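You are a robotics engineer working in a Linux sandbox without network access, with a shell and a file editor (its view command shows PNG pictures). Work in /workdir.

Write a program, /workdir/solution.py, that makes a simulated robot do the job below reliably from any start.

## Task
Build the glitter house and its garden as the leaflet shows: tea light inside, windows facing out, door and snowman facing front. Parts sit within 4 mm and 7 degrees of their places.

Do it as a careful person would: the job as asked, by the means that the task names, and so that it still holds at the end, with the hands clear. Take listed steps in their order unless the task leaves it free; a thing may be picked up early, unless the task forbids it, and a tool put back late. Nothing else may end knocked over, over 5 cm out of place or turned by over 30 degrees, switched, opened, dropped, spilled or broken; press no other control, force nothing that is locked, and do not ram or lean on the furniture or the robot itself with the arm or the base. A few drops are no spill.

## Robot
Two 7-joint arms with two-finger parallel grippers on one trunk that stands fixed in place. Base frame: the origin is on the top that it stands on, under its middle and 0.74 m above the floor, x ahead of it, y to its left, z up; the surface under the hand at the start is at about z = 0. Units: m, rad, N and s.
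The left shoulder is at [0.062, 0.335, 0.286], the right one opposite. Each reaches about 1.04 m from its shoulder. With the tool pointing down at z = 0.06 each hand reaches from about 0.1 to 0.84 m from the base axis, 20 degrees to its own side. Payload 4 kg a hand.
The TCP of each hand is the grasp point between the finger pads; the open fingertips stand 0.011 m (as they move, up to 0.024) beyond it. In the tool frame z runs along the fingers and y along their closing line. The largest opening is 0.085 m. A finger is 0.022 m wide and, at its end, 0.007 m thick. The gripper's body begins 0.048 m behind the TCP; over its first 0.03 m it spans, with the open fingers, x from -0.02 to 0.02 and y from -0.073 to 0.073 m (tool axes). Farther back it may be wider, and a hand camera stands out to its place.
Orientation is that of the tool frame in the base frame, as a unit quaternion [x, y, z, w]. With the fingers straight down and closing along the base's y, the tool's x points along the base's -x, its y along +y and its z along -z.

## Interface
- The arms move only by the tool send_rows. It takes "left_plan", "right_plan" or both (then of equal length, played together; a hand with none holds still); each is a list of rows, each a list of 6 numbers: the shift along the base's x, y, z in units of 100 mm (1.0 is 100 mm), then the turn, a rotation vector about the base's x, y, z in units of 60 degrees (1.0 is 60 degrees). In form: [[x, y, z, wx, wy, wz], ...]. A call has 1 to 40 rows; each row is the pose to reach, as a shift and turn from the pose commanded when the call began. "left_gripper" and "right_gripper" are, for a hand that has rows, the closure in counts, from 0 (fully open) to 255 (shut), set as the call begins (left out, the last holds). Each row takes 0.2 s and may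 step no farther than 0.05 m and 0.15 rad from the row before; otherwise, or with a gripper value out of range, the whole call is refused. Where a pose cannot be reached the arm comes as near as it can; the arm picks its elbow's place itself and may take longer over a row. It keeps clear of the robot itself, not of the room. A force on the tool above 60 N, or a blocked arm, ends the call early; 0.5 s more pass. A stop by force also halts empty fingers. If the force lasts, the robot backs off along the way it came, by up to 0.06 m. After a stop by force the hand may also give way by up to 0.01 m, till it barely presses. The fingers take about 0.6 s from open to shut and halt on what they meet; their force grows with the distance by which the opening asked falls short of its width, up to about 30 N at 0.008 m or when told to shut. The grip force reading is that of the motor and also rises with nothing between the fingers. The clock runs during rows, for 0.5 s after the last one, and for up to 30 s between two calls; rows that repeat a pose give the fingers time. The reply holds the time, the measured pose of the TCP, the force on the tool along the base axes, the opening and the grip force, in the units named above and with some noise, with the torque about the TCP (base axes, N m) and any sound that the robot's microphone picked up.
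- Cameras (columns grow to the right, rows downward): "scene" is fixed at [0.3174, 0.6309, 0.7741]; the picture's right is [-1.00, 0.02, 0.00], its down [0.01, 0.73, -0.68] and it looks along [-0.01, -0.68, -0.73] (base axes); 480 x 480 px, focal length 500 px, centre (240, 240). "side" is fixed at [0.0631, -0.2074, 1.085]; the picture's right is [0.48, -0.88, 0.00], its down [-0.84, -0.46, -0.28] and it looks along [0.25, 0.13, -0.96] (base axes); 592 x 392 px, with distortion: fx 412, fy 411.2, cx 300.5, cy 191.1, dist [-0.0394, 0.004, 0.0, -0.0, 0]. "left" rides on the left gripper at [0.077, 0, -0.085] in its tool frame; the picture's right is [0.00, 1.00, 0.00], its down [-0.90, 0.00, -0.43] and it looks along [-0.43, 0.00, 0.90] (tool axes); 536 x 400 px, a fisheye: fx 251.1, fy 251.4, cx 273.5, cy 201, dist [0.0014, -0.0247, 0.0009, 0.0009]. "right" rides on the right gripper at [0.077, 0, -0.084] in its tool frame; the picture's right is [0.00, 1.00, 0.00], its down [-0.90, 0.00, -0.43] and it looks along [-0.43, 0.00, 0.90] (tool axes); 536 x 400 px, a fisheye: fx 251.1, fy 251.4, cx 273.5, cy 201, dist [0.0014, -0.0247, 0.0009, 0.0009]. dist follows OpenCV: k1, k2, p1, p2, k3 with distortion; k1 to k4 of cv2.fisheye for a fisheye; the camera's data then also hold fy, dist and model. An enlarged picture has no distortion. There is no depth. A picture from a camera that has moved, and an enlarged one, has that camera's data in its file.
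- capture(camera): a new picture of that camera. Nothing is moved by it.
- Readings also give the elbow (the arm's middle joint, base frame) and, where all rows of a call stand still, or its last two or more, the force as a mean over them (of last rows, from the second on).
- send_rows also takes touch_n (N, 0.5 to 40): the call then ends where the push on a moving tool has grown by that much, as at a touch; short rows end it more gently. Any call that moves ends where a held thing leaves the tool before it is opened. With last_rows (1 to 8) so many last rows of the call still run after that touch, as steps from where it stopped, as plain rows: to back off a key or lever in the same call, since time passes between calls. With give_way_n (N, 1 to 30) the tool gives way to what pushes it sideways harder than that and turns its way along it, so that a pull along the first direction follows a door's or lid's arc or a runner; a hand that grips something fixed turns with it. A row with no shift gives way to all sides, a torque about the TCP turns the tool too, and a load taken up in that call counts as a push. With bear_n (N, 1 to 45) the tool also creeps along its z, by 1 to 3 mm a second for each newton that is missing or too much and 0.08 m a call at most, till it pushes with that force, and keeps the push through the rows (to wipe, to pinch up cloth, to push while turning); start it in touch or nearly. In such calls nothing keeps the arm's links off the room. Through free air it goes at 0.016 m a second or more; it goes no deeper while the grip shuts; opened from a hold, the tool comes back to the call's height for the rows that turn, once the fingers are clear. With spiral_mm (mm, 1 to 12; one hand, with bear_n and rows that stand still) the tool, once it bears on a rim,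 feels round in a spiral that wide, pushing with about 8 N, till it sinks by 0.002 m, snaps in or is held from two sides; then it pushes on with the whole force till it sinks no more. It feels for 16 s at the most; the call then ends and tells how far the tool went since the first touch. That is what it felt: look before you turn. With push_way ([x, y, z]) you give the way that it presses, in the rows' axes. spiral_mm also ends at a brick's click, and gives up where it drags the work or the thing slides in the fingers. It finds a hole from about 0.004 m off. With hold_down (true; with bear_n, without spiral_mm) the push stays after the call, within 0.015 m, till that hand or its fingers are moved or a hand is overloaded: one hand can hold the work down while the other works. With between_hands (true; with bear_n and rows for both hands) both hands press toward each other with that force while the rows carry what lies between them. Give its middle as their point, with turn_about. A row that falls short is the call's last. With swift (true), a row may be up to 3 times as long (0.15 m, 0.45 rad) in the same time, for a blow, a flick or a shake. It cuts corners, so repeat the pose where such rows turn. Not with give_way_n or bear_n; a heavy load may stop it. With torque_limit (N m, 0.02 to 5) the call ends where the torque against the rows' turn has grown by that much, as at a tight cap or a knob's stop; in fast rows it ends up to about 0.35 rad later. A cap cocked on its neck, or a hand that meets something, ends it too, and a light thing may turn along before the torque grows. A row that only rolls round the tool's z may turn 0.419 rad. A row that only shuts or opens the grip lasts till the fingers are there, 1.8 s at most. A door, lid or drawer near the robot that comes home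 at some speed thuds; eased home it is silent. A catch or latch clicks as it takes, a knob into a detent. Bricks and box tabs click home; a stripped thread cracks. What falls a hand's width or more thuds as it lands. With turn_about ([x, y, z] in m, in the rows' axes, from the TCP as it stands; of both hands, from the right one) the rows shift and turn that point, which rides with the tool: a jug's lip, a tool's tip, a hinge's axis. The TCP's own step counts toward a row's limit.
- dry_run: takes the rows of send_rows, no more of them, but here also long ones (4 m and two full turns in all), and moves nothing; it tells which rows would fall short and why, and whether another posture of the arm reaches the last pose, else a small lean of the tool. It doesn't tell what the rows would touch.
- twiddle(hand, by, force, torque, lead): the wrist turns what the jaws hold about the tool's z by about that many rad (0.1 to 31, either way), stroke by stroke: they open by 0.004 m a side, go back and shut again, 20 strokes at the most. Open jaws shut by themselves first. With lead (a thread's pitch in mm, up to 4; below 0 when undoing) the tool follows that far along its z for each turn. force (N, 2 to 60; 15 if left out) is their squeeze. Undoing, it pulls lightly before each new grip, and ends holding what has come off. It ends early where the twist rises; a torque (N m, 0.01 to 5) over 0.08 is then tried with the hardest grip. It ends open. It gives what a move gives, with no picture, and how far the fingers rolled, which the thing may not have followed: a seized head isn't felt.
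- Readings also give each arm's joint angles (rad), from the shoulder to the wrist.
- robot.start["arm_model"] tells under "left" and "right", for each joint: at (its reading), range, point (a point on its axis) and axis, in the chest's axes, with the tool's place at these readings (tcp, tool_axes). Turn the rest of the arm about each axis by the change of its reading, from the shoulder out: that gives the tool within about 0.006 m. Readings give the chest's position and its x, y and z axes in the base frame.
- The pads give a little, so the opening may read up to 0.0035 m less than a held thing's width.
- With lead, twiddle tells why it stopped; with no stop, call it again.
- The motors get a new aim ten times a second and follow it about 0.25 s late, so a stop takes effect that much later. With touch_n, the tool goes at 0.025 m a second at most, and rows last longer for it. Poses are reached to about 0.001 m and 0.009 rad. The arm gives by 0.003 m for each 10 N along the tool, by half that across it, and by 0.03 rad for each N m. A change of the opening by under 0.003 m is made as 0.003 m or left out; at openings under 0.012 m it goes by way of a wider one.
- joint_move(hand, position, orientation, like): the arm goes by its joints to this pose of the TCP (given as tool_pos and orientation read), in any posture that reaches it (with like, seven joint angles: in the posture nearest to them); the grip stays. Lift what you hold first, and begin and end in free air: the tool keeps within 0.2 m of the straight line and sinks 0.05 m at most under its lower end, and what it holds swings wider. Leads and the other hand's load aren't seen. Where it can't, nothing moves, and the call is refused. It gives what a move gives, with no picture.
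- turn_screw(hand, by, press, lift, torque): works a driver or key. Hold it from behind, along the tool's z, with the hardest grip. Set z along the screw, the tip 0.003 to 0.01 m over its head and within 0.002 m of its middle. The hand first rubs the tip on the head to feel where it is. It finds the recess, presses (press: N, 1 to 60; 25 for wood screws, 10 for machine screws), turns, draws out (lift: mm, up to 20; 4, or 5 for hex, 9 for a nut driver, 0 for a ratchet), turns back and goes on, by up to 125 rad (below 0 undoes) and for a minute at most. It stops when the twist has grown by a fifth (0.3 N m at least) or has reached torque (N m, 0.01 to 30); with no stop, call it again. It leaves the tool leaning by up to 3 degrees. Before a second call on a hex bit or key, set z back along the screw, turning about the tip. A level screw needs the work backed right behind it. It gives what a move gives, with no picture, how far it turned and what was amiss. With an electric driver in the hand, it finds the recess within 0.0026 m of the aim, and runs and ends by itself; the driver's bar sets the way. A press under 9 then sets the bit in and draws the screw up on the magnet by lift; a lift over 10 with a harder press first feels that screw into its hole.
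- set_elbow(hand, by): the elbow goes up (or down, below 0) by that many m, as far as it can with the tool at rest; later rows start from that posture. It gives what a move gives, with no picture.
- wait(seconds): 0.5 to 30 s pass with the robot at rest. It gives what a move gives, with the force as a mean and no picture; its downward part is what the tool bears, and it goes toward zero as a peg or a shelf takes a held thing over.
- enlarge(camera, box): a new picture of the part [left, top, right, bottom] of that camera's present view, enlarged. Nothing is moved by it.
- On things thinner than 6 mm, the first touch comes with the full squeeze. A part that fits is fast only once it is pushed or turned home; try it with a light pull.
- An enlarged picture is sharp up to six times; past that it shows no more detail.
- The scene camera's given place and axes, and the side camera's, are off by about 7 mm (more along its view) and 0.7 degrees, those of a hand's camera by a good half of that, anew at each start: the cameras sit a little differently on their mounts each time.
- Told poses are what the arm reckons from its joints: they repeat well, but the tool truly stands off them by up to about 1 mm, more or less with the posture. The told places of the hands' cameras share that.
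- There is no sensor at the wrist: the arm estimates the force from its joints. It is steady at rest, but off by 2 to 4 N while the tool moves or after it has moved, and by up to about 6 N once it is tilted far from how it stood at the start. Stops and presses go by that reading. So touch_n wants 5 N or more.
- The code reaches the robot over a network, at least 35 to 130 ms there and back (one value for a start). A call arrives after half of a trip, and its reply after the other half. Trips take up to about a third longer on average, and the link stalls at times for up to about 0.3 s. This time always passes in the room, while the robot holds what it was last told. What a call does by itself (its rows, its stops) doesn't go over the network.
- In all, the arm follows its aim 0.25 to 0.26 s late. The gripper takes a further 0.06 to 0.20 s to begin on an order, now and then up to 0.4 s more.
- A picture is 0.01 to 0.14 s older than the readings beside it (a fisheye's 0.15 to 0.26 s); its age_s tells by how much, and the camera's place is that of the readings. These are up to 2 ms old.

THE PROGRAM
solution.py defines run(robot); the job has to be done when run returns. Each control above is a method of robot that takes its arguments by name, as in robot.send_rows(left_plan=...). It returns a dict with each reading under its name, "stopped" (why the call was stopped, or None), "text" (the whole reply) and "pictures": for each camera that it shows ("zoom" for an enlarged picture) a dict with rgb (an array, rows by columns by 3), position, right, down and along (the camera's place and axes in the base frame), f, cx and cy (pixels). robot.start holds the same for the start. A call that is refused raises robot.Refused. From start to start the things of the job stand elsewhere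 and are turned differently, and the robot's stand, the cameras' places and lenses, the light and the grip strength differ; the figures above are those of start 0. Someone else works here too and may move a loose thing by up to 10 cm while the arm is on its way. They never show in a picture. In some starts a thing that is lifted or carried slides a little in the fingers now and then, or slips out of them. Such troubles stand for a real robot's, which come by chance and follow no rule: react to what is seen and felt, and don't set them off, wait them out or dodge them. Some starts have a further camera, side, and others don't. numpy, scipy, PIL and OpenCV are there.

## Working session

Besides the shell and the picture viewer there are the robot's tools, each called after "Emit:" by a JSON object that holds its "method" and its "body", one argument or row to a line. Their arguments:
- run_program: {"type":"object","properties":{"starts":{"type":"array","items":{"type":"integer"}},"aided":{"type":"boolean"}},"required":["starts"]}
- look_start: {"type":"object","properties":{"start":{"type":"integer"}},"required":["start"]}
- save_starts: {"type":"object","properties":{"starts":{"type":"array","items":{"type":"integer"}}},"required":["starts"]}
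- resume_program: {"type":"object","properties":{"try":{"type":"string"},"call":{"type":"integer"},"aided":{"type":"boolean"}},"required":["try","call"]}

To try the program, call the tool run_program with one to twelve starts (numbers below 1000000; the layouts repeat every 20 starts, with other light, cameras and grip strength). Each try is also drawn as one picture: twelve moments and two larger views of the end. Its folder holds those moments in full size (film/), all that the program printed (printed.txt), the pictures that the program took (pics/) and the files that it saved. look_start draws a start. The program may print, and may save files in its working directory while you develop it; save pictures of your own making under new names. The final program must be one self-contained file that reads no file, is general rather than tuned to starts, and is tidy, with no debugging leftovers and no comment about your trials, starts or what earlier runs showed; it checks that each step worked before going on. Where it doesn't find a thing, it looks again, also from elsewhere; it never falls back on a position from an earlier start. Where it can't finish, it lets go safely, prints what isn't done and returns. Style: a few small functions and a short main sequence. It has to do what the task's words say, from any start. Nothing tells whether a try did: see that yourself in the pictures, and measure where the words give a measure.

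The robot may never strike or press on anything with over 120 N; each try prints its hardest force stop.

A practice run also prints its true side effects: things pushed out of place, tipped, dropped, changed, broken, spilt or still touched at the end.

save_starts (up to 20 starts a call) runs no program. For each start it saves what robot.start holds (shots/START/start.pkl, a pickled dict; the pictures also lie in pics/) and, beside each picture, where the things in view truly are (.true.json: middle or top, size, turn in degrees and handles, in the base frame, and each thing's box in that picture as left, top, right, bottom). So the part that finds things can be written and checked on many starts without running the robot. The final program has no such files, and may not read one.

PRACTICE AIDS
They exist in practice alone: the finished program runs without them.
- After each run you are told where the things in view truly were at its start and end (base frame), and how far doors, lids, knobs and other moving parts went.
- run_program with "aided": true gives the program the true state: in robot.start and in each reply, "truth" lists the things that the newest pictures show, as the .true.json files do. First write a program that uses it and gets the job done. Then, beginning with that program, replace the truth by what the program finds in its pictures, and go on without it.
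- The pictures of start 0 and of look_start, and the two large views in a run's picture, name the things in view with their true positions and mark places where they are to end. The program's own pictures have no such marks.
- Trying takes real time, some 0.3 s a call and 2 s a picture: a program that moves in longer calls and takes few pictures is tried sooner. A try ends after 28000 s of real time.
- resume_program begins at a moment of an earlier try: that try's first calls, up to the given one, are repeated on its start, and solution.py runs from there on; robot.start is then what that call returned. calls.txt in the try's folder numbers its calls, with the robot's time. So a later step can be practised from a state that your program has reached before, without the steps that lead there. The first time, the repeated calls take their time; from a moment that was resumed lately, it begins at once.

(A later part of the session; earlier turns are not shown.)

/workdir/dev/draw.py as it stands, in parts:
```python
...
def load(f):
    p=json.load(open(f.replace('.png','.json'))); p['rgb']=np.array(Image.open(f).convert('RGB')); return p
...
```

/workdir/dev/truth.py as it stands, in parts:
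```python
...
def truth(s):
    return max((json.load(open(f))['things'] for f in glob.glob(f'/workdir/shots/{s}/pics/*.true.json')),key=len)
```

```bash
cd /workdir; ls; ls dev src runs; cat src/a_geometry.py; cat src/b_models.py
```

```text
dev
pics
runs
shots
solution.py
src
start0
dev:
build.py
draw.py
exp1.py
exp2.py
exp3.py
exp_common.py
lib0.py
m_base.py
rect.py
sheet.py
sol.py
t_calib.py
truth.py

runs:
002_start0
003_start0
004_start0
005_start0
006_start7
007_start1
007_start12
007_start16
007_start18
007_start30
007_start9
008_start7
008_start8

src:
a_geometry.py
b_models.py
c_vision.py
"""Builds the glitter house and its garden in the leaflet's order.

Every thing is modelled as a few convex solids. The hand cameras find the things by matching these models
to their pictures, and grips and paths are chosen by testing a model of the hand against them.
Lengths are in mm, angles in degrees unless said otherwise, poses are 4 x 4 matrices.
"""
import itertools
from functools import lru_cache

import cv2
import numpy as np
from numpy.linalg import inv, norm
from scipy.spatial import ConvexHull
from scipy.spatial.transform import Rotation

UP = np.array([0.0, 0.0, 1.0])


class Trouble(Exception):
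    """A step did not work out."""


# ---------------------------------------------------------------- geometry

def frame(position, rotation=np.eye(3)):
    T = np.eye(4)
    T[:3, :3], T[:3, 3] = rotation, position
    return T


def pose(x=0, y=0, z=0, yaw=0, pitch=0, roll=0):
    return frame((x, y, z), Rotation.from_euler("ZYX", (yaw, pitch, roll), degrees=True).as_matrix())


def nudge(d):
    """The pose of a shift d[:3] and a rotation vector d[3:]."""
    return frame(d[:3], cv2.Rodrigues(np.radians(d[3:]))[0])


def shifted(T, by):
    return frame(T[:3, 3] + by, T[:3, :3])


def moved(T, points):
    return points @ T[:3, :3].T + T[:3, 3]


def unit(v):
    return v / (norm(v, axis=-1, keepdims=True) + 1e-12)


def angle(a, b):
    return np.degrees(np.arccos(np.clip(np.sum(a * b, axis=-1), -1, 1)))


def turn_between(A, B):
    return np.degrees(Rotation.from_matrix(A[:3, :3].T @ B[:3, :3]).magnitude())


def box(xs, ys, zs):
    return np.array(list(itertools.product(xs, ys, zs)), float)


def plate(outline, ys=(-1.5, 1.5)):
    return np.array([(x, y, z) for x, z in outline for y in ys], float)


def lathe(profile, sides=18, at=(0, 0)):
    turns = np.arange(sides) * 2 * np.pi / sides
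    return np.array([(at[0] + r * np.cos(t), at[1] + r * np.sin(t), z) for r, z in profile for t in turns])


def mirrored(points):
    return points * (-1, 1, 1)


def rod(a, b, radius):
    along = unit(np.subtract(b, a))
    side = unit(np.cross(along, (0.31, 0.83, 0.46)))
    ring = lathe([(radius, 0)], 10) @ np.array([side, np.cross(along, side), along])
    return np.vstack([ring + a, ring + b])


class Solid:
    """A convex body of one colour, as the planes of its faces."""

    def __init__(self, colour, corners):
        self.colour, self.corners, self.hull = colour, corners, ConvexHull(corners)
        _, first = np.unique(np.round(self.hull.equations, 4), axis=0, return_index=True)
        self.planes = self.hull.equations[first]
        self.middle = (corners.min(0) + corners.max(0)) / 2
        self.radius = norm(corners - self.middle, axis=1).max()

    def distance(self, points):
        return (points @ self.planes[:, :3].T + self.planes[:, 3]).max(1)

    def edge_points(self, spacing):
        """Rows of: point, direction, and the normals of the two faces that meet there."""
        rows, normals = [], self.hull.equations[:, :3]
        for i, corners in enumerate(self.hull.simplices):
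            for k, j in enumerate(self.hull.neighbors[i]):
                a, b = self.corners[np.delete(corners, k)]
                if j > i and normals[i] @ normals[j] < 0.9999 and norm(b - a) > 0.5:
                    n = max(1, round(norm(b - a) / spacing))
                    rows += [[*(a + (b - a) * (s + 0.5) / n), *unit(b - a), *normals[i], *normals[j]] for s in range(n)]
        return np.array(rows)

    def face_points(self, spacing):
        """Rows of: point and normal, spread evenly over the surface."""
        a, b, c = self.corners[self.hull.simplices].transpose(1, 0, 2)
        area = np.cumsum(norm(np.cross(b - a, c - a), axis=1) / 2)
        k = np.arange(max(1, round(area[-1] / spacing ** 2)))
        face = np.searchsorted(area, (k + 0.5) / len(k) * area[-1])
        u, v = np.sqrt(k * 0.7548777 % 1)[:, None], (k * 0.5698403 % 1)[:, None]
        return np.hstack([(1 - u) * a[face] + u * (1 - v) * b[face] + u * v * c[face], self.hull.equations[face, :3]])


class Shape:
    """Solids that make up one thing, with points on its outer faces and edges."""

    def __init__(self, pieces, spacing=None):
        self.solids = [Solid(colour, corners) for colour, corners in pieces]
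        self.corners = np.vstack([s.corners for s in self.solids])
        self.middle = (self.corners.min(0) + self.corners.max(0)) / 2
        self.radius = norm(self.corners - self.middle, axis=1).max()
        if spacing:
            faces = [self.outside(s.face_points(spacing), s, 0.03) for s in self.solids]
            self.faces, self.spacing = np.vstack(faces), spacing
            self.colours = np.concatenate([np.full(len(f), s.colour) for f, s in zip(faces, self.solids)])
            self.edges = np.vstack([self.outside(s.edge_points(spacing / 2), s, -0.2) for s in self.solids])
            self.cloud = np.vstack([self.faces[:, :3], self.edges[::2, :3], self.corners])

    def outside(self, rows, own, margin):
        for solid in self.solids:
            if solid is not own and len(rows):
                rows = rows[solid.distance(rows[:, :3]) > margin]
        return rows

    def distance(self, points):
        return np.min([s.distance(points) for s in self.solids], axis=0)


class Thing:
    def __init__(self, name, shape, T=None):
        self.name, self.shape, self.T = name, shape, T

    def middle(self):
        return moved(self.T, self.shape.middle)

    def cloud(self):
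        return moved(self.T, self.shape.cloud)


def cast(origin, rays, things):
    """First hits of unit rays: their distance, colour and normal."""
    reach, colour, normal = np.full(len(rays), np.inf), np.full(len(rays), UNKNOWN), np.zeros((len(rays), 3))

    def passing(o, d, body):
        to = body.middle - o
        return np.flatnonzero(d @ to > np.sqrt(to @ to - body.radius ** 2) if to @ to > body.radius ** 2 else np.ones(len(d)))

    for thing in things:
        o, d = moved(inv(thing.T), origin), rays @ thing.T[:3, :3]
        near = passing(o, d, thing.shape)
        for solid in thing.shape.solids if len(near) else ():
            k = near[passing(o, d[near], solid)]
            if len(k):
                slope = d[k] @ solid.planes[:, :3].T + 1e-12
                t = -(solid.planes[:, :3] @ o + solid.planes[:, 3]) / slope
                entries = np.where(slope < 0, t, -np.inf)
                entry = entries.max(1)
                hit = (entry < np.where(slope > 0, t, np.inf).min(1)) & (entry > 0) & (entry < reach[k])
                reach[k[hit]], colour[k[hit]] = entry[hit], solid.colour
                normal[k[hit]] = solid.planes[entries[hit].argmax(1), :3] @ thing.T[:3, :3].T
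    return reach, colour, normal


# ---------------------------------------------------------------- the kit

WHITE, CREAM, RED, BRICK, GREEN, TEAL, BLACK, AMBER, BROWN, WOOD, STONE, SLOT, ROBOT, UNKNOWN = range(14)

BASE_TOP, RACK_TOP, SLOT_FLOOR = 20.0, 18.0, 7.0
GABLE = [(-45, 0), (45, 0), (45, 74), (0, 119), (-45, 74)]


def patch(colour, x, y, dx, dy, z):
    return colour, box((x - dx / 2, x + dx / 2), (y - dy / 2, y + dy / 2), (z, z + 0.02))


def base_shape():
    slots = [(0, -2, 90.6, 3.6), (0, 66, 90.6, 3.6), (-42.5, 32, 3.6, 60.6), (42.5, 32, 3.6, 60.6),
             (-100, 40, 26.6, 3.6), (-100, 40, 3.6, 26.6), (100, 34, 26.6, 3.6), (100, 34, 3.6, 26.6),
             (-78, -70, 90.6, 3.6), (78, -70, 90.6, 3.6), (-72, -30, 8.6, 8.6), (68, -28, 10.6, 10.6)]
    stones = [(3, -18, 7.2), (-3, -36, 6.6), (3.5, -54, 6.9), (-3, -72, 6.3)]
    return Shape([(WHITE, box((-140, 140), (-85, 85), (0, BASE_TOP))), (WHITE, lathe([(23.4, 20), (23.4, 26)], 24, (0, 32)))]
                 + [patch(SLOT, *s, BASE_TOP) for s in slots]
                 + [(STONE, lathe([(r, 20), (r, 20.02)], 18, (x, y))) for x, y, r in stones], 5)


def wall_shape(outline, windows, extras=()):
    panes = [(AMBER, box((x - w / 2, x + w / 2), (-1.52, -1.5), (z - w / 2, z + w / 2))) for x, z, w in windows]
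    return Shape([(CREAM, plate(outline, (-1.48, 1.5))), (RED, plate(outline, (-1.5, -1.48))), *panes, *extras], 3)


def tree_shape(colour, slot_from_top):
    tiers = [(0, 13, 22, 13), (22, 29, 48, 17), (48, 23.5, 52, 21.7), (52, 21.7, 74, 12), (74, 18, 102, 5.5)]
    pieces = []
    for z0, w0, z1, w1 in tiers:
        if (z0 >= 52) == slot_from_top:
            half = plate([(1.8, z0), (w0, z0), (w1, z1), (1.8, z1)])
            pieces += [half, mirrored(half)]
        else:
            pieces.append(plate([(-w0, z0), (w0, z0), (w1, z1), (-w1, z1)]))
    return Shape([(colour, p) for p in pieces], 3)


def fence_shape():
    pickets = [plate([(x - 4, 18), (x + 4, 18), (x + 4, 41), (x, 46), (x - 4, 41)]) for x in np.linspace(-41, 41, 7)]
    rails = [box((-45, 45), (-1.5, 1.5), zs) for zs in ((0, 18), (31, 37))]
    return Shape([(BROWN, p) for p in pickets + rails], 3)


def roof_shape():
    slope = plate([(0, 52), (52, 0), (52, 4.2), (0, 56.2)], (-44, 44))
    ribs = [plate([(0, 46.5), (46.5, 0), (52, 0), (0, 52)], ys) for ys in ((-42, -39), (39, 42))]
    halves = [(WHITE, p) for half in [slope] + ribs for p in (half, mirrored(half))]
    return Shape(halves + [(BRICK, plate([(13, 43.2), (31, 25.2), (31, 78), (13, 78)], (-1, 17))),
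                           (WHITE, box((12, 32), (-2, 18), (78, 81)))], 3)


def lamp_shape():
    def square(*levels):
        return np.vstack([box((-h, h), (-h, h), (z,)) for h, z in levels])
    return Shape([(BLACK, square((5, 0), (5, 26))), (BLACK, square((2.5, 26), (2.5, 67))),
                  (AMBER, square((8, 67), (8, 83))), (BLACK, square((10, 83), (10, 84), (2, 93)))], 2)


def tea_light_shape():
    return Shape([(CREAM, lathe([(18.3, 0), (19, 0.7), (19, 17.3), (18.3, 18)], 24)),
                  (AMBER, lathe([(2.5, 18), (4.5, 23), (3.8, 29), (1, 37)], 10))], 2)


def body_shape():
    return Shape([(WOOD, lathe([(3, 0), (4, 1), (4, 11.5)], 12)), (WOOD, lathe([(2.5, 40), (2.5, 47), (1.6, 49)], 12)),
                  (WHITE, lathe([(9.8, 11.5), (13.8, 17.5), (15, 24), (13.8, 30.5), (9.5, 37)])),
                  (RED, lathe([(10.8, 37), (10, 40)]))], 1.6)


def head_shape():
    return Shape([(WHITE, lathe([(6.5, 0), (10, 4), (11, 9), (10.3, 13.5), (8.3, 17.2)])),
                  (BLACK, lathe([(12, 17.2), (12, 19)])), (BLACK, lathe([(7.5, 19), (7.5, 30)])),
                  (AMBER, moved(pose(z=9, roll=90), lathe([(2, 10.5), (0.3, 17)], 8)))], 1.4)
```

```bash
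cd /workdir; cat src/c_vision.py; cat dev/build.py; cat dev/draw.py dev/truth.py
```

```text
# ---------------------------------------------------------------- seeing

# For each colour: log(R/G) and log(B/G) under white light, their spread, and the range of its brightness against the base's.
COLOURS = {
    WHITE: (0.03, -0.04, 0.11, 0.36, 9), CREAM: (0.07, -0.14, 0.11, 0.36, 9), RED: (1.25, 0.05, 0.42, 0.05, 9),
    BRICK: (0.72, -0.17, 0.17, 0.05, 0.7), GREEN: (-0.5, -0.6, 0.27, 0.03, 9), TEAL: (-0.6, -0.15, 0.25, 0.03, 9),
    BLACK: (0.03, -0.02, 0.14, 0.01, 0.40), AMBER: (0.42, -0.9, 0.22, 0.2, 9), BROWN: (0.31, -0.50, 0.12, 0.05, 0.6),
    WOOD: (0.34, -0.42, 0.18, 0.05, 9), STONE: (0.11, -0.15, 0.12, 0.15, 0.75), SLOT: (0.03, -0.04, 0.2, 0.01, 0.62),
}
COLOUR_TABLE = np.array([COLOURS.get(c, (0, 0, 99, 1e-3, 99)) for c in range(UNKNOWN + 1)], np.float32)


def likeness(rgb, colour):
    """How well white-balanced pixels fit a colour, from 0 to 1."""
    u, v, spread, darkest, brightest = np.moveaxis(COLOUR_TABLE[colour], -1, 0)
    r, g, b = np.moveaxis(np.log(rgb + 0.03), -1, 0)
    light = np.log(rgb.mean(-1) + 1e-3)
    beyond = np.maximum(0, np.maximum(np.log(darkest) - light, light - np.log(brightest)))
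    return np.exp(-0.5 * (((r - g - u) ** 2 + (b - g - v) ** 2) / spread ** 2) ** 2 - 0.5 * (beyond / 0.15) ** 2)


class View:
    """A picture without distortion, the pose of its camera and the robot's parts that may show in it."""

    def __init__(self, picture, correction=np.eye(4), white=(200, 200, 200), robot_parts=(), stop=0):
        axes = Rotation.from_matrix(np.column_stack([picture[k] for k in ("right", "down", "along")]))
        self.told = frame(np.array(picture["position"]) * 1000, axes.as_matrix())
        self.T = self.told @ correction
        self.f, self.centre = picture["f"], np.array([picture["cx"], picture["cy"]])
        self.raw, self.white, self.robot_parts, self.stop = picture["rgb"], white, list(robot_parts), stop
        self.size = np.array(self.raw.shape[1::-1])

    def rgb(self, blur):
        return cv2.GaussianBlur(self.raw.astype(np.float32), (0, 0), blur) / np.float32(self.white)

    def project(self, points):
        local = (points - self.T[:3, 3]) @ self.T[:3, :3]
        return local[..., :2] / np.maximum(local[..., 2:], 1e-3) * self.f + self.centre

    def rays(self, pixels):
        return unit(np.column_stack([(pixels - self.centre) / self.f, np.ones(len(pixels))]) @ self.T[:3, :3].T)

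    def shows(self, pixels, border=0):
        return ((pixels >= border) & (pixels <= self.size - 1 - border)).all(-1)

    def scale(self, point):
        """Pixels to a mm at a point."""
        return self.f / max((point - self.T[:3, 3]) @ self.T[:3, 2], 30)


def visible_edges(view, thing, scene, most):
    """Points on the thing's edges that should show in the view, their normals in the picture, and the colours on both sides."""
    eye, rows = view.T[:3, 3], thing.shape.edges
    to_eye = moved(inv(thing.T), eye) - rows[:, :3]
    first, second = (np.sum(rows[:, k:k + 3] * to_eye, axis=1) > 0 for k in (6, 9))
    rows = rows[(first != second) | (first & (np.sum(rows[:, 6:9] * rows[:, 9:], axis=1) < 0.75))]
    rows = rows[view.shows(view.project(moved(thing.T, rows[:, :3])), 6)]
    rows = rows[np.random.default_rng(0).permutation(len(rows))[:most]]
    points = moved(thing.T, rows[:, :3])
    pixels = view.project(points)
    normals = unit(view.project(moved(thing.T, rows[:, :3] + 0.1 * rows[:, 3:6])) - pixels)[:, ::-1] * (1, -1)
    rays = view.rays(np.vstack([pixels, pixels - 1.5 * normals, pixels + 1.5 * normals]))
    reach, colour, facing = (np.split(a, 3) for a in cast(eye, rays, [*scene, *view.robot_parts]))
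    distance = norm(points - eye, axis=1)
    apart = np.abs(np.minimum(reach[1], 1e4) - np.minimum(reach[2], 1e4)) > 8
    keep = (reach[0] > distance - 0.8) & ((colour[1] != colour[2]) | (np.sum(facing[1] * facing[2], axis=1) < 0.75) | apart)
    for side in (1, 2):
        keep &= (colour[side] != ROBOT) | (reach[side] > distance + 5)
    return rows[keep, :3], pixels[keep], normals[keep], colour[1][keep], colour[2][keep]


def match_edges(view, thing, scene, window, most=500):
    """Looks up to window mm across each visible edge for the step in the picture that fits its colours."""
    points, pixels, normals, before, after = visible_edges(view, thing, scene, most)
    if not len(points):
        return points, pixels, normals, np.zeros(0)
    span = max(2.0, window * view.scale(thing.middle()))
    step = max(0.5, span / 24)
    side = int(np.ceil(max(2.5, 2 * step) / step))
    offsets = np.arange(-np.ceil(span / step) - side, np.ceil(span / step) + side + 1) * step
    grid = (pixels[:, None] + normals[:, None] * offsets[:, None]).astype(np.float32)
    profile = cv2.remap(view.rgb(max(0.9, step)), grid[..., 0], grid[..., 1], cv2.INTER_CUBIC, borderMode=cv2.BORDER_REPLICATE)
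    profile = np.maximum(profile, 0)
    slope = norm(np.gradient(profile, axis=1), axis=2)
    a, b = profile[:, :-2 * side], profile[:, 2 * side:]
    contrast = norm(a - b, axis=2) / (norm(a + b, axis=2) / 2 + 0.1)
    fits = np.ones_like(contrast)
    for here, own, other in ((a, before, after), (b, after, before)):
        fits *= np.where((own >= ROBOT)[:, None], 1 - 0.6 * likeness(here, other[:, None]), 0.25 + 0.75 * likeness(here, own[:, None]))
    left, mid, right = slope[:, side - 1:-side - 1], slope[:, side:-side], slope[:, side + 1:1 - side]
    quality = contrast / (contrast + 0.12) * fits * ((mid >= left) & (mid > right))
    best = (quality * np.exp(-0.5 * (offsets[side:-side] / span) ** 2)).argmax(1)
    k = np.arange(len(points)), best
    fine = (right[k] - left[k]) / np.maximum(2 * (2 * mid[k] - left[k] - right[k]), 1e-9)
    found = offsets[side + best] + np.clip(fine, -0.5, 0.5) * step
    return points, pixels + normals * found[:, None], normals, quality[k]


def refine(views, free, scene, windows=(5, 2.5, 1.2, 0.6), loose=()):
    """Moves things, and loose cameras, till the edges of the models lie on those of the pictures.

    free: pairs of a thing and how far it may be off along and about its own axes; loose: the same for groups of views.
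    Returns for each thing the share of its edges that were found where the model has them.
    """
    groups = [([thing], spread) for thing, spread in free] + list(loose)
    starts = [[member.T for member in members] for members, _ in groups]
    spread = np.concatenate([s for _, s in groups]).astype(float)
    active, x = np.flatnonzero(spread), np.zeros(len(spread))
    scene = list(scene) + [thing for thing, _ in free if thing not in scene]

    def misfit(x):
        for k, (members, _) in enumerate(groups):
            change = nudge(x[6 * k:6 * k + 6])
            for member, start in zip(members, starts[k]):
                member.T = start @ change
        return np.concatenate([np.sum((v.project(moved(t.T, p)) - m) * n, axis=1) for v, t, (p, m, n, _) in matches])

    for window in (*windows, windows[-1]):
        matches = [(v, t, match_edges(v, t, scene, window)) for v in views for t, _ in free]
        quality = np.concatenate([m[3] for _, _, m in matches])
        scale = np.concatenate([np.full(len(m[3]), v.scale(t.middle())) for v, t, m in matches])
        error = misfit(x)
        jacobian = np.column_stack([(misfit(x + 1e-3 * np.eye(len(x))[k]) - error) / 1e-3 for k in active])
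        step = np.zeros(len(active))
        for share in (1, 0.5, 0.35, 0.25, 0.25):
            tolerance = np.maximum(0.5, share * window * scale)
            weight = quality / (1 + ((error + jacobian @ step) / tolerance) ** 2) ** 2 / (tolerance + 1.5) ** 2
            step = -np.linalg.solve(jacobian.T * weight @ jacobian + np.diag(spread[active] ** -2),
                                    jacobian.T @ (weight * error) + x[active] / spread[active] ** 2)
        x[active] += step
        error = misfit(x)
    found = (np.abs(error) < np.maximum(1.0, 0.45 * scale)) & (quality > 0.1)
    owner = np.concatenate([np.full(len(m[3]), [t for t, _ in free].index(t)) for _, t, m in matches])
    return [found[owner == k].sum() / (np.sum(owner == k) + 8) for k in range(len(free))]

import glob,sys
src=''.join(open(f).read() for f in sorted(glob.glob('/workdir/src/*.py')))
open('/workdir/dev/sol.py','w').write(src)
extra=''.join(open(f).read() for f in sys.argv[2:])
if len(sys.argv)>1: open('/workdir/solution.py','w').write(src+extra)
import sys; sys.path.insert(0,'/workdir/dev')
import sol as S, numpy as np, cv2, json
from PIL import Image
def overlay(v,things,scene=None,size=None,gamma=0.75,crop=None):
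    k=2; im=cv2.resize((255*(v.raw/255.)**gamma).astype(np.uint8),None,fx=k,fy=k,interpolation=cv2.INTER_CUBIC)
    for t in things:
        p,px,n,a,b=S.visible_edges(v,t,list(scene or things)+([t] if scene and t not in scene else []),4000)
        for q in px: cv2.circle(im,(int(round((q[0]*k+0.5)*16)),int(round((q[1]*k+0.5)*16))),14,(0,255,255),-1,cv2.LINE_AA,4)
    if crop is not None:
        c=v.project(crop.middle())*k; r=int(crop.shape.radius*v.scale(crop.middle())*k*1.15)
        im=cv2.getRectSubPix(im,(2*r,2*r),(float(c[0]),float(c[1])))
    im=np.ascontiguousarray(im[::-1,::-1])
    return cv2.resize(im,(size,size*im.shape[0]//im.shape[1]),interpolation=cv2.INTER_AREA) if size else im
def sheet(ims,cols,f='/workdir/pics/t.png'):
    h=max(i.shape[0] for i in ims); w=max(i.shape[1] for i in ims); rows=-(-len(ims)//cols)
    W=np.zeros((h*rows,w*cols,3),np.uint8)
    for i,im in enumerate(ims): W[h*(i//cols):h*(i//cols)+im.shape[0],w*(i%cols):w*(i%cols)+im.shape[1]]=im
    Image.fromarray(W).save(f)
def load(f):
    p=json.load(open(f.replace('.png','.json'))); p['rgb']=np.array(Image.open(f).convert('RGB')); return p
def vec(T):
    return np.round(np.r_[T[:3,3],np.degrees(S.Rotation.from_matrix(T[:3,:3]).as_rotvec())],2)
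np.set_printoptions(suppress=True,linewidth=200)
import json,glob,numpy as np
def truth(s):
    return max((json.load(open(f))['things'] for f in glob.glob(f'/workdir/shots/{s}/pics/*.true.json')),key=len)
```

```bash
cd /workdir; cat dev/lib0.py dev/exp_common.py dev/exp3.py dev/t_calib.py; ls shots/0 shots/0/pics; python3 -c "
import sys; sys.path.insert(0,'dev')
from truth import truth
import json
for t in truth(0): print(t)
import pickle
s=pickle.load(open('shots/0/start.pkl','rb'))
for k,v in s.items():
    if k=='pictures':
        for c,p in v.items(): print(c,{a:(b if a!='rgb' else b.shape) for a,b in p.items()})
    elif k!='text': print(k,v)
"
```

```text
import numpy as np, cv2, pickle
from scipy.spatial.transform import Rotation as Rot
DOWN = Rot.from_quat([0,1,0,0])
def down(yaw=0.0, pitch=0.0):
    return Rot.from_euler('z', yaw, degrees=True)*Rot.from_euler('y', -pitch, degrees=True)*DOWN
class Bot:
    def __init__(s, robot):
        s.r=robot; s.last=robot.start; s.n=0
        s.cmd={h:(np.array(robot.start[h+'_tool_pos']),Rot.from_quat(robot.start[h+'_orientation'])) for h in('left','right')}
    def move(s,h,p,R=None,step=0.04,grip=None,hold=0,**kw):
        p0,R0=s.cmd[h]; p=np.array(p,float); R=R0 if R is None else R
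        rv=(R*R0.inv()).as_rotvec()
        n=int(max(1,np.ceil(np.linalg.norm(p-p0)/step),np.ceil(np.linalg.norm(rv)/0.14)))
        rows=[list((p-p0)*k/n*10)+list(rv*k/n/(np.pi/3)) for k in range(1,n+1)]
        rows+= [rows[-1]]*hold
        a={h+'_plan':[[float(x) for x in r] for r in rows]}
        if grip is not None: a[h+'_gripper']=int(grip)
        s.last=s.r.send_rows(**a,**kw); s.cmd[h]=(p,R)
        off=np.linalg.norm(np.array(s.last[h+'_tool_pos'])-p)
        if s.last['stopped'] or off>0.004:
            print('STOP',s.last['stopped'],round(off,4)); s.cmd[h]=(np.array(s.last[h+'_tool_pos']),Rot.from_quat(s.last[h+'_orientation']))
        return s.last
    def keep(s,name,rep):
        pickle.dump(rep,open(name+'.pkl','wb'))
def project(pic,P):
    P=np.atleast_2d(P)-pic['position']; X=np.stack([P@pic['right'],P@pic['down'],P@pic['along']],1)
    if pic.get('model')=='fisheye':
        r=np.hypot(X[:,0],X[:,1])+1e-12; th=np.arctan2(r,X[:,2]); k=pic['dist']
        d=th*(1+k[0]*th**2+k[1]*th**4+k[2]*th**6+k[3]*th**8)
        return np.stack([pic['cx']+pic['f']*d*X[:,0]/r,pic['cy']+pic['fy']*d*X[:,1]/r],1)
    return np.stack([pic['cx']+pic['f']*X[:,0]/X[:,2],pic['cy']+pic['f']*X[:,1]/X[:,2]],1)
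def zoom_at(robot,h,pic,P,half):
    u,v=project(pic,P)[0]
    u=np.clip(u,half,536-half); v=np.clip(v,half,400-half)
    return robot.enlarge(camera=h,box=[int(u-half),int(v-half),int(u+half),int(v+half)])
def cam_pose(c,yaw,pitch):
    R=down(yaw,pitch); return np.array(c)-R.apply([0.077,0,-0.085]),R
def view(b,h,P,dist,yaw,elev,halves,off=0):
    """camera at dist from P, looking along azimuth yaw, elev degrees below the level; P appears off degrees above the picture's middle"""
    e=np.radians(elev); y=np.radians(yaw)
    c=np.array(P)-dist*np.array([np.cos(e)*np.cos(y),np.cos(e)*np.sin(y),-np.sin(e)])
    p,R=cam_pose(c,yaw,90-elev-25.5+off)
    b.move(h,p,R,hold=2)
    pic=b.r.capture(camera=h)['pictures'][h]
    print(h,'tcp',np.round(p,3),'err',np.round(np.array(b.last[h+'_tool_pos'])-p,4))
    for half in halves: zoom_at(b.r,h,pic,P,half)
    return pic
def dry(b,h,p,R):
    p0,R0=b.cmd[h]; rv=(R*R0.inv()).as_rotvec()
    r=b.r.dry_run(**{h+'_plan':[[float(x) for x in list((np.array(p)-p0)*10)+list(rv/(np.pi/3))]]})
    return r
MOUNT={}
def campic(b,h):
    """camera data of hand h at the commanded pose"""
    s=b.r.start; pic=s['pictures'][h]; R0=Rot.from_quat(s[h+'_orientation']); p,R=b.cmd[h]; D=R*R0.inv()
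    out=dict(pic); out['position']=p+D.apply(pic['position']-np.array(s[h+'_tool_pos']))
    for k in ('right','down','along'): out[k]=D.apply(pic[k])
    return out
def T(b,name,k=0):
    return sorted([t for t in b.truth if t['name']==name],key=lambda t:t['centre'][0])[k]
def loc(t,q):
    return np.array(t['centre'])+Rot.from_euler('z',t['yaw'],degrees=True).apply(np.array(q)/1000)
def cnt(g): return int(np.clip(255*(1-g/85.6),0,255))
def tip(g): return (24.5-(57.15-np.sqrt(57.15**2-(g/2-6)**2)))/1000
def go(b,h,p,R,**k):
    p0,R0=b.cmd[h]; 
    y0=b.yaw[h]; y1=R[0]
    while abs(y1-y0)>120:
        y0+=np.sign(y1-y0)*100; b.move(h,b.cmd[h][0],down(y0))
    b.yaw[h]=y1
    return b.move(h,p,down(*R),**k)
def info(r,h): return f"pos {r[h+'_tool_pos']} F {r.get(h+'_mean force',r[h+'_force'])} M {r[h+'_moment']} gap {r[h+'_finger_gap']} gf {r[h+'_gripper_force']} "+' '.join(l for l in r['text'].split('\n') if 'sound' in l or 'hear' in l)
def pick(b,h,tp,w,yaw,pitch=0,op=25):
    p=np.array(tp)-down(yaw,pitch).apply([0,0,tip(w)])
    go(b,h,[p[0],p[1],0.26],(yaw,pitch),grip=cnt(op)); b.move(h,p+[0,0,0.03]); b.move(h,p,step=0.01,hold=1)
    r=b.move(h,p,grip=255,hold=4); print(' grip',info(r,h))
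    r=b.move(h,p+[0,0,0.02],step=0.005,hold=2); print(' lift',info(r,h))
    b.move(h,[p[0],p[1],0.26])
    return p
def show2(b,P,half):
    h,o='right','left'; q=np.array([0.38,-0.12,0.28])
    go(b,h,q,(0,0),hold=1); zoom_at(b.r,h,campic(b,h),q+[0,0,P],max(half,45))
    p,R=cam_pose([0.38,0.13,0.28+P],-90,64); b.move(o,[0.38,0.2,0.3],down(0)); b.move(o,p,down(-90,64)*Rot.from_euler('z',0),hold=2)
    zoom_at(b.r,o,campic(b,o),q+[0,0,P],half)
    go(b,h,q,(-90,0),hold=1); zoom_at(b.r,o,campic(b,o),q+[0,0,P],half)
    go(b,h,q+[0,P,P],(-90,-85),hold=1); zoom_at(b.r,o,campic(b,o),q+[0,0,P],half)
    go(b,h,q,(-90,0)); b.move(o,[0.38,0.25,0.32],down(0))
def run(robot):
    b=Bot(robot); b.truth=robot.start['truth']; b.yaw={'left':0,'right':0}
    b.move('left',[0.38,0.25,0.32],down(0))
    t=T(b,'house roof')
    if t['tilt']==0:
        c=loc(t,[21,8,0]); c[2]=t['foot_top_z'][1]-0.018; y=(t['yaw']+90+180)%360-180
        y=y-360 if y>40 else y
        p=pick(b,'right',c,18,y-90,op=45); show2(b,-0.055,85); return
    for name,z,w in (('snowman body',0.022,30),('snowman head',0.022,14)):
        t=T(b,name); c=np.array([*t['centre'][:2],z]); print(t)
        y=-90
        if 'head' in name: y=t['yaw']+90-180
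        for az in (-30,-130,-210):
            R=down(az,10); cam=c-R.apply([-0.43,0,0.9])*0.19; go(b,'right',cam-R.apply([0.077,0,-0.085]),(az,10),hold=2); zoom_at(robot,'right',campic(b,'right'),c,42)
        p=pick(b,'right',c,w,y,op=50); show2(b,-0.026,40)
        go(b,'right',[p[0],p[1],0.2],(y,0)); b.move('right',p+[0,0,0.01]); b.move('right',p+[0,0,0.0003],step=0.003,hold=1); b.move('right',p,grip=cnt(50),hold=3); b.move('right',[p[0],p[1],0.2])
from draw import *
from truth import truth
import pickle,time
base=S.Thing('base',S.base_shape())
for s in (1,9,12,16,18,30):
    log=pickle.load(open(f'/workdir/runs/007_start{s}/log.pkl','rb')); B=truth(s%20)[0]
    for h in ('left','right'):
        vs=[S.View(l[2]) for l in log if l[0]==h and l[1]=='calib']
        base.T=S.pose(B['centre'][0]*1000,B['centre'][1]*1000,0,B['yaw'])
        px=vs[0].project(S.moved(base.T,np.array([[x,y,20] for x in (-60,60,0) for y in (-45,-50)]))).astype(int)
        white=np.median(vs[0].raw[px[:,1],px[:,0]],axis=0)
        for v in vs: v.white=white
        t0=time.time()
        q=S.refine(vs,[(base,(20,20,0,0,0,5))],[],(12,8,4,2,1),loose=[(vs,(5,5,5,.5,.5,.5))])
        corr=S.inv(vs[0].told)@vs[0].T
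        print(s,h,'white',white,'q',np.round(q,2),'base',vec(base.T)[[0,1,5]],'truth',B['centre'][:2],B['yaw'],'corr',vec(corr),round(time.time()-t0,1))
        T0=base.T; out=[]
        for v in vs:
            base.T=T0; q=S.refine([v],[(base,(5,5,5,2,2,2))],[],(2,1,.6)); d=vec(S.inv(T0)@base.T); out.append(str(d))
        if s in(1,16): print('    ',' '.join(out))
base.T=T0; sheet([overlay(v,[base],size=900) for v in (vs[1],vs[4])],2)
shots/0:
pics
start.pkl

shots/0/pics:
000_left.json
000_left.png
000_left.true.json
000_right.json
000_right.png
000_right.true.json
000_scene.json
000_scene.png
000_scene.true.json
000_side.json
000_side.png
000_side.true.json
{'name': 'snowy base', 'centre': [0.369, -0.046, 0.013], 'size': [0.28, 0.17, 0.026], 'yaw': -99.0, 'tilt': 0, 'foot_top_z': [0.0, 0.026], 'box': [242, 128, 361, 235]}
{'name': 'battery tea light', 'centre': [0.305, 0.155, 0.037], 'size': [0.038, 0.038, 0.037], 'yaw': 0.0, 'tilt': 0, 'foot_top_z': [0.018, 0.055], 'box': [218, 158, 232, 173]}
{'name': 'door wall', 'centre': [0.365, 0.303, 0.066], 'size': [0.09, 0.011, 0.119], 'yaw': -84.0, 'tilt': 0, 'foot_top_z': [0.006, 0.125], 'box': [172, 106, 208, 131]}
{'name': 'back wall', 'centre': [0.421, 0.309, 0.066], 'size': [0.09, 0.003, 0.119], 'yaw': -84.0, 'tilt': 0, 'foot_top_z': [0.006, 0.125], 'box': [180, 90, 215, 115]}
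{'name': 'side wall', 'centre': [0.381, 0.192, 0.042], 'size': [0.06, 0.003, 0.072], 'yaw': -84.0, 'tilt': 0, 'foot_top_z': [0.006, 0.078], 'box': [214, 125, 239, 143]}
{'name': 'side wall', 'centre': [0.433, 0.198, 0.042], 'size': [0.06, 0.003, 0.072], 'yaw': -84.0, 'tilt': 0, 'foot_top_z': [0.006, 0.078], 'box': [223, 109, 246, 126]}
{'name': 'house roof', 'centre': [0.394, -0.459, 0.049], 'size': [0.104, 0.088, 0.081], 'yaw': 74.0, 'tilt': 11, 'foot_top_z': [0.0, 0.099], 'box': [417, 215, 467, 267]}
{'name': 'green tree half', 'centre': [0.234, -0.289, 0.057], 'size': [0.058, 0.003, 0.102], 'yaw': -82.0, 'tilt': 0, 'foot_top_z': [0.006, 0.108], 'box': [350, 260, 372, 270]}
{'name': 'teal tree half', 'centre': [0.345, -0.274, 0.057], 'size': [0.058, 0.003, 0.102], 'yaw': -82.0, 'tilt': 0, 'foot_top_z': [0.006, 0.108], 'box': [364, 218, 385, 229]}
{'name': 'green tree half', 'centre': [0.29, -0.282, 0.057], 'size': [0.058, 0.003, 0.102], 'yaw': -82.0, 'tilt': 0, 'foot_top_z': [0.006, 0.108], 'box': [357, 239, 378, 249]}
{'name': 'teal tree half', 'centre': [0.401, -0.267, 0.057], 'size': [0.058, 0.003, 0.102], 'yaw': -82.0, 'tilt': 0, 'foot_top_z': [0.006, 0.108], 'box': [370, 196, 391, 210]}
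{'name': 'picket fence', 'centre': [0.255, 0.291, 0.029], 'size': [0.09, 0.003, 0.046], 'yaw': -84.0, 'tilt': 0, 'foot_top_z': [0.006, 0.052], 'box': [156, 149, 190, 166]}
{'name': 'picket fence', 'centre': [0.31, 0.297, 0.029], 'size': [0.09, 0.003, 0.046], 'yaw': -84.0, 'tilt': 0, 'foot_top_z': [0.006, 0.052], 'box': [165, 132, 198, 149]}
{'name': 'snowman body', 'centre': [0.125, -0.416, 0.025], 'size': [0.03, 0.03, 0.049], 'yaw': 94.0, 'tilt': 0, 'foot_top_z': [0.0, 0.049], 'box': [381, 323, 394, 336]}
{'name': 'snowman head', 'centre': [0.143, -0.38, 0.012], 'size': [0.024, 0.024, 0.03], 'yaw': 93.0, 'tilt': 85, 'foot_top_z': [-0.006, 0.03], 'box': [371, 309, 381, 322]}
{'name': 'street lamp', 'centre': [0.265, -0.442, 0.053], 'size': [0.02, 0.02, 0.093], 'yaw': -82.0, 'tilt': 0, 'foot_top_z': [0.006, 0.099], 'box': [417, 276, 433, 287]}
stopped None
t 0.0
left_tool_pos [0.4568, 0.0579, 0.2639]
left_orientation [-0.002, 1.0, 0.0, 0.001]
left_force [0.0, 0.0, 0.0]
left_moment [0.0, 0.0, 0.0]
left_finger_gap 0.0853
left_gripper_force 0.0
left_joint angles [0.354, 0.475, -0.389, 1.417, 0.183, 1.283, 2.382]
left_elbow [0.241, 0.2702, 0.6611]
right_tool_pos [0.4519, -0.3022, 0.2771]
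right_orientation [0.0, 1.0, 0.0, 0.0]
right_force [0.0, 0.0, 0.0]
right_moment [0.0, 0.0, 0.0]
right_finger_gap 0.0853
right_gripper_force 0.1
right_joint angles [-0.805, 0.709, -1.545, 1.662, 0.712, 1.484, 2.335]
right_elbow [0.238, -0.532, 0.6088]
chest position [0.0, -0.0, 0.2859]
chest axes [[1.0, 0.0004, 0.0], [-0.0004, 1.0, 0.0], [0.0, 0.0, 1.0]]
scene {'position': array([0.3174, 0.6309, 0.7741]), 'right': array([-0.9998,  0.0183,  0.    ]), 'down': array([ 0.0134,  0.7312, -0.682 ]), 'along': array([-0.0125, -0.6819, -0.7314]), 'f': 499.6, 'cx': 240.0, 'cy': 240.0, 'age_s': 0.108, 'rgb': (480, 480, 3)}
right {'position': array([ 0.3754, -0.3018,  0.3619]), 'right': array([-8.e-04,  1.e+00, -6.e-04]), 'down': array([0.9022, 0.001 , 0.4313]), 'along': array([ 4.314e-01, -3.000e-04, -9.022e-01]), 'f': 251.1, 'cx': 273.5, 'cy': 201.0, 'fy': 251.4, 'dist': array([ 0.0014, -0.0247,  0.0009,  0.0009]), 'model': 'fisheye', 'age_s': 0.197, 'rgb': (400, 536, 3)}
left {'position': array([0.3789, 0.057 , 0.3475]), 'right': array([-0.0048,  1.    , -0.0013]), 'down': array([0.9016, 0.0048, 0.4326]), 'along': array([ 0.4326,  0.001 , -0.9016]), 'f': 251.1, 'cx': 273.5, 'cy': 201.0, 'fy': 251.4, 'dist': array([ 0.0014, -0.0247,  0.0009,  0.0009]), 'model': 'fisheye', 'age_s': 0.167, 'rgb': (400, 536, 3)}
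side {'position': array([ 0.0631, -0.2074,  1.085 ]), 'right': array([ 0.4755, -0.8797,  0.    ]), 'down': array([-0.8438, -0.4561, -0.2829]), 'along': array([ 0.2489,  0.1345, -0.9591]), 'f': 412.0, 'cx': 300.5, 'cy': 191.1, 'fy': 411.2, 'dist': array([-0.0394,  0.004 ,  0.    , -0.    ,  0.    ]), 'model': 'radial', 'age_s': 0.098, 'rgb': (392, 592, 3)}
arm_model {'left': {'at': [0.3536, 0.4756, -0.38956, 1.41668, 0.18378, 1.28299, 2.38185], 'range': [[-3.05433, 3.05433], [-2.19911, 2.19911], [-3.05433, 3.05433], [0.03491, 2.53073], [-3.05433, 3.05433], [-2.04204, 2.04204], [-3.05433, 3.05433]], 'point': [[0.06, 0.33, -0.1283], [0.0619, 0.335, 0.0], [0.1544, 0.3077, 0.1871], [0.2407, 0.2695, 0.3752], [0.3822, 0.1276, 0.3175], [0.4561, 0.0578, 0.2877], [0.4564, 0.0577, 0.1202]], 'axis': [[0.0, 0.0, -1.0], [0.3463, 0.9381, 0.0], [0.4295, -0.1585, 0.889], [0.6371, 0.7509, -0.1739], [0.6984, -0.6578, -0.2821], [0.686, 0.7276, 0.0014], [0.0024, -0.0002, -1.0]], 'slides': [False, False, False, False, False, False, False], 'tcp': [0.4567, 0.0576, -0.0218], 'tool_axes': [[-1.0, -0.0037, -0.0024], [-0.0037, 1.0, -0.0003], [0.0024, -0.0002, -1.0]]}, 'right': {'at': [-0.80529, 0.70895, -1.54497, 1.66208, 0.71244, 1.48423, 2.33577], 'range': [[-3.05433, 3.05433], [-2.19911, 2.19911], [-3.05433, 3.05433], [0.03491, 2.53073], [-3.05433, 3.05433], [-2.04204, 2.04204], [-3.05433, 3.05433]], 'point': [[0.06, -0.33, -0.1283], [0.0561, -0.3337, 0.0], [0.1464, -0.4369, 0.1597], [0.2381, -0.532, 0.3236], [0.3787, -0.3787, 0.3098], [0.4517, -0.3024, 0.3007], [0.4517, -0.3023, 0.1333]], 'axis': [[0.0, 0.0, 1.0], [0.721, 0.6929, 0.0], [-0.4511, 0.4694, -0.7591], [-0.5072, 0.565, 0.6508], [-0.6902, -0.7185, 0.086], [-0.7212, 0.6927, -0.0006], [-0.0008, 0.0, 1.0]], 'slides': [False, False, False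, False, False, False, False], 'tcp': [0.4518, -0.3023, -0.0088], 'tool_axes': [[-1.0, 0.0002, -0.0008], [0.0002, 1.0, 0.0], [0.0008, 0.0, -1.0]]}}
```

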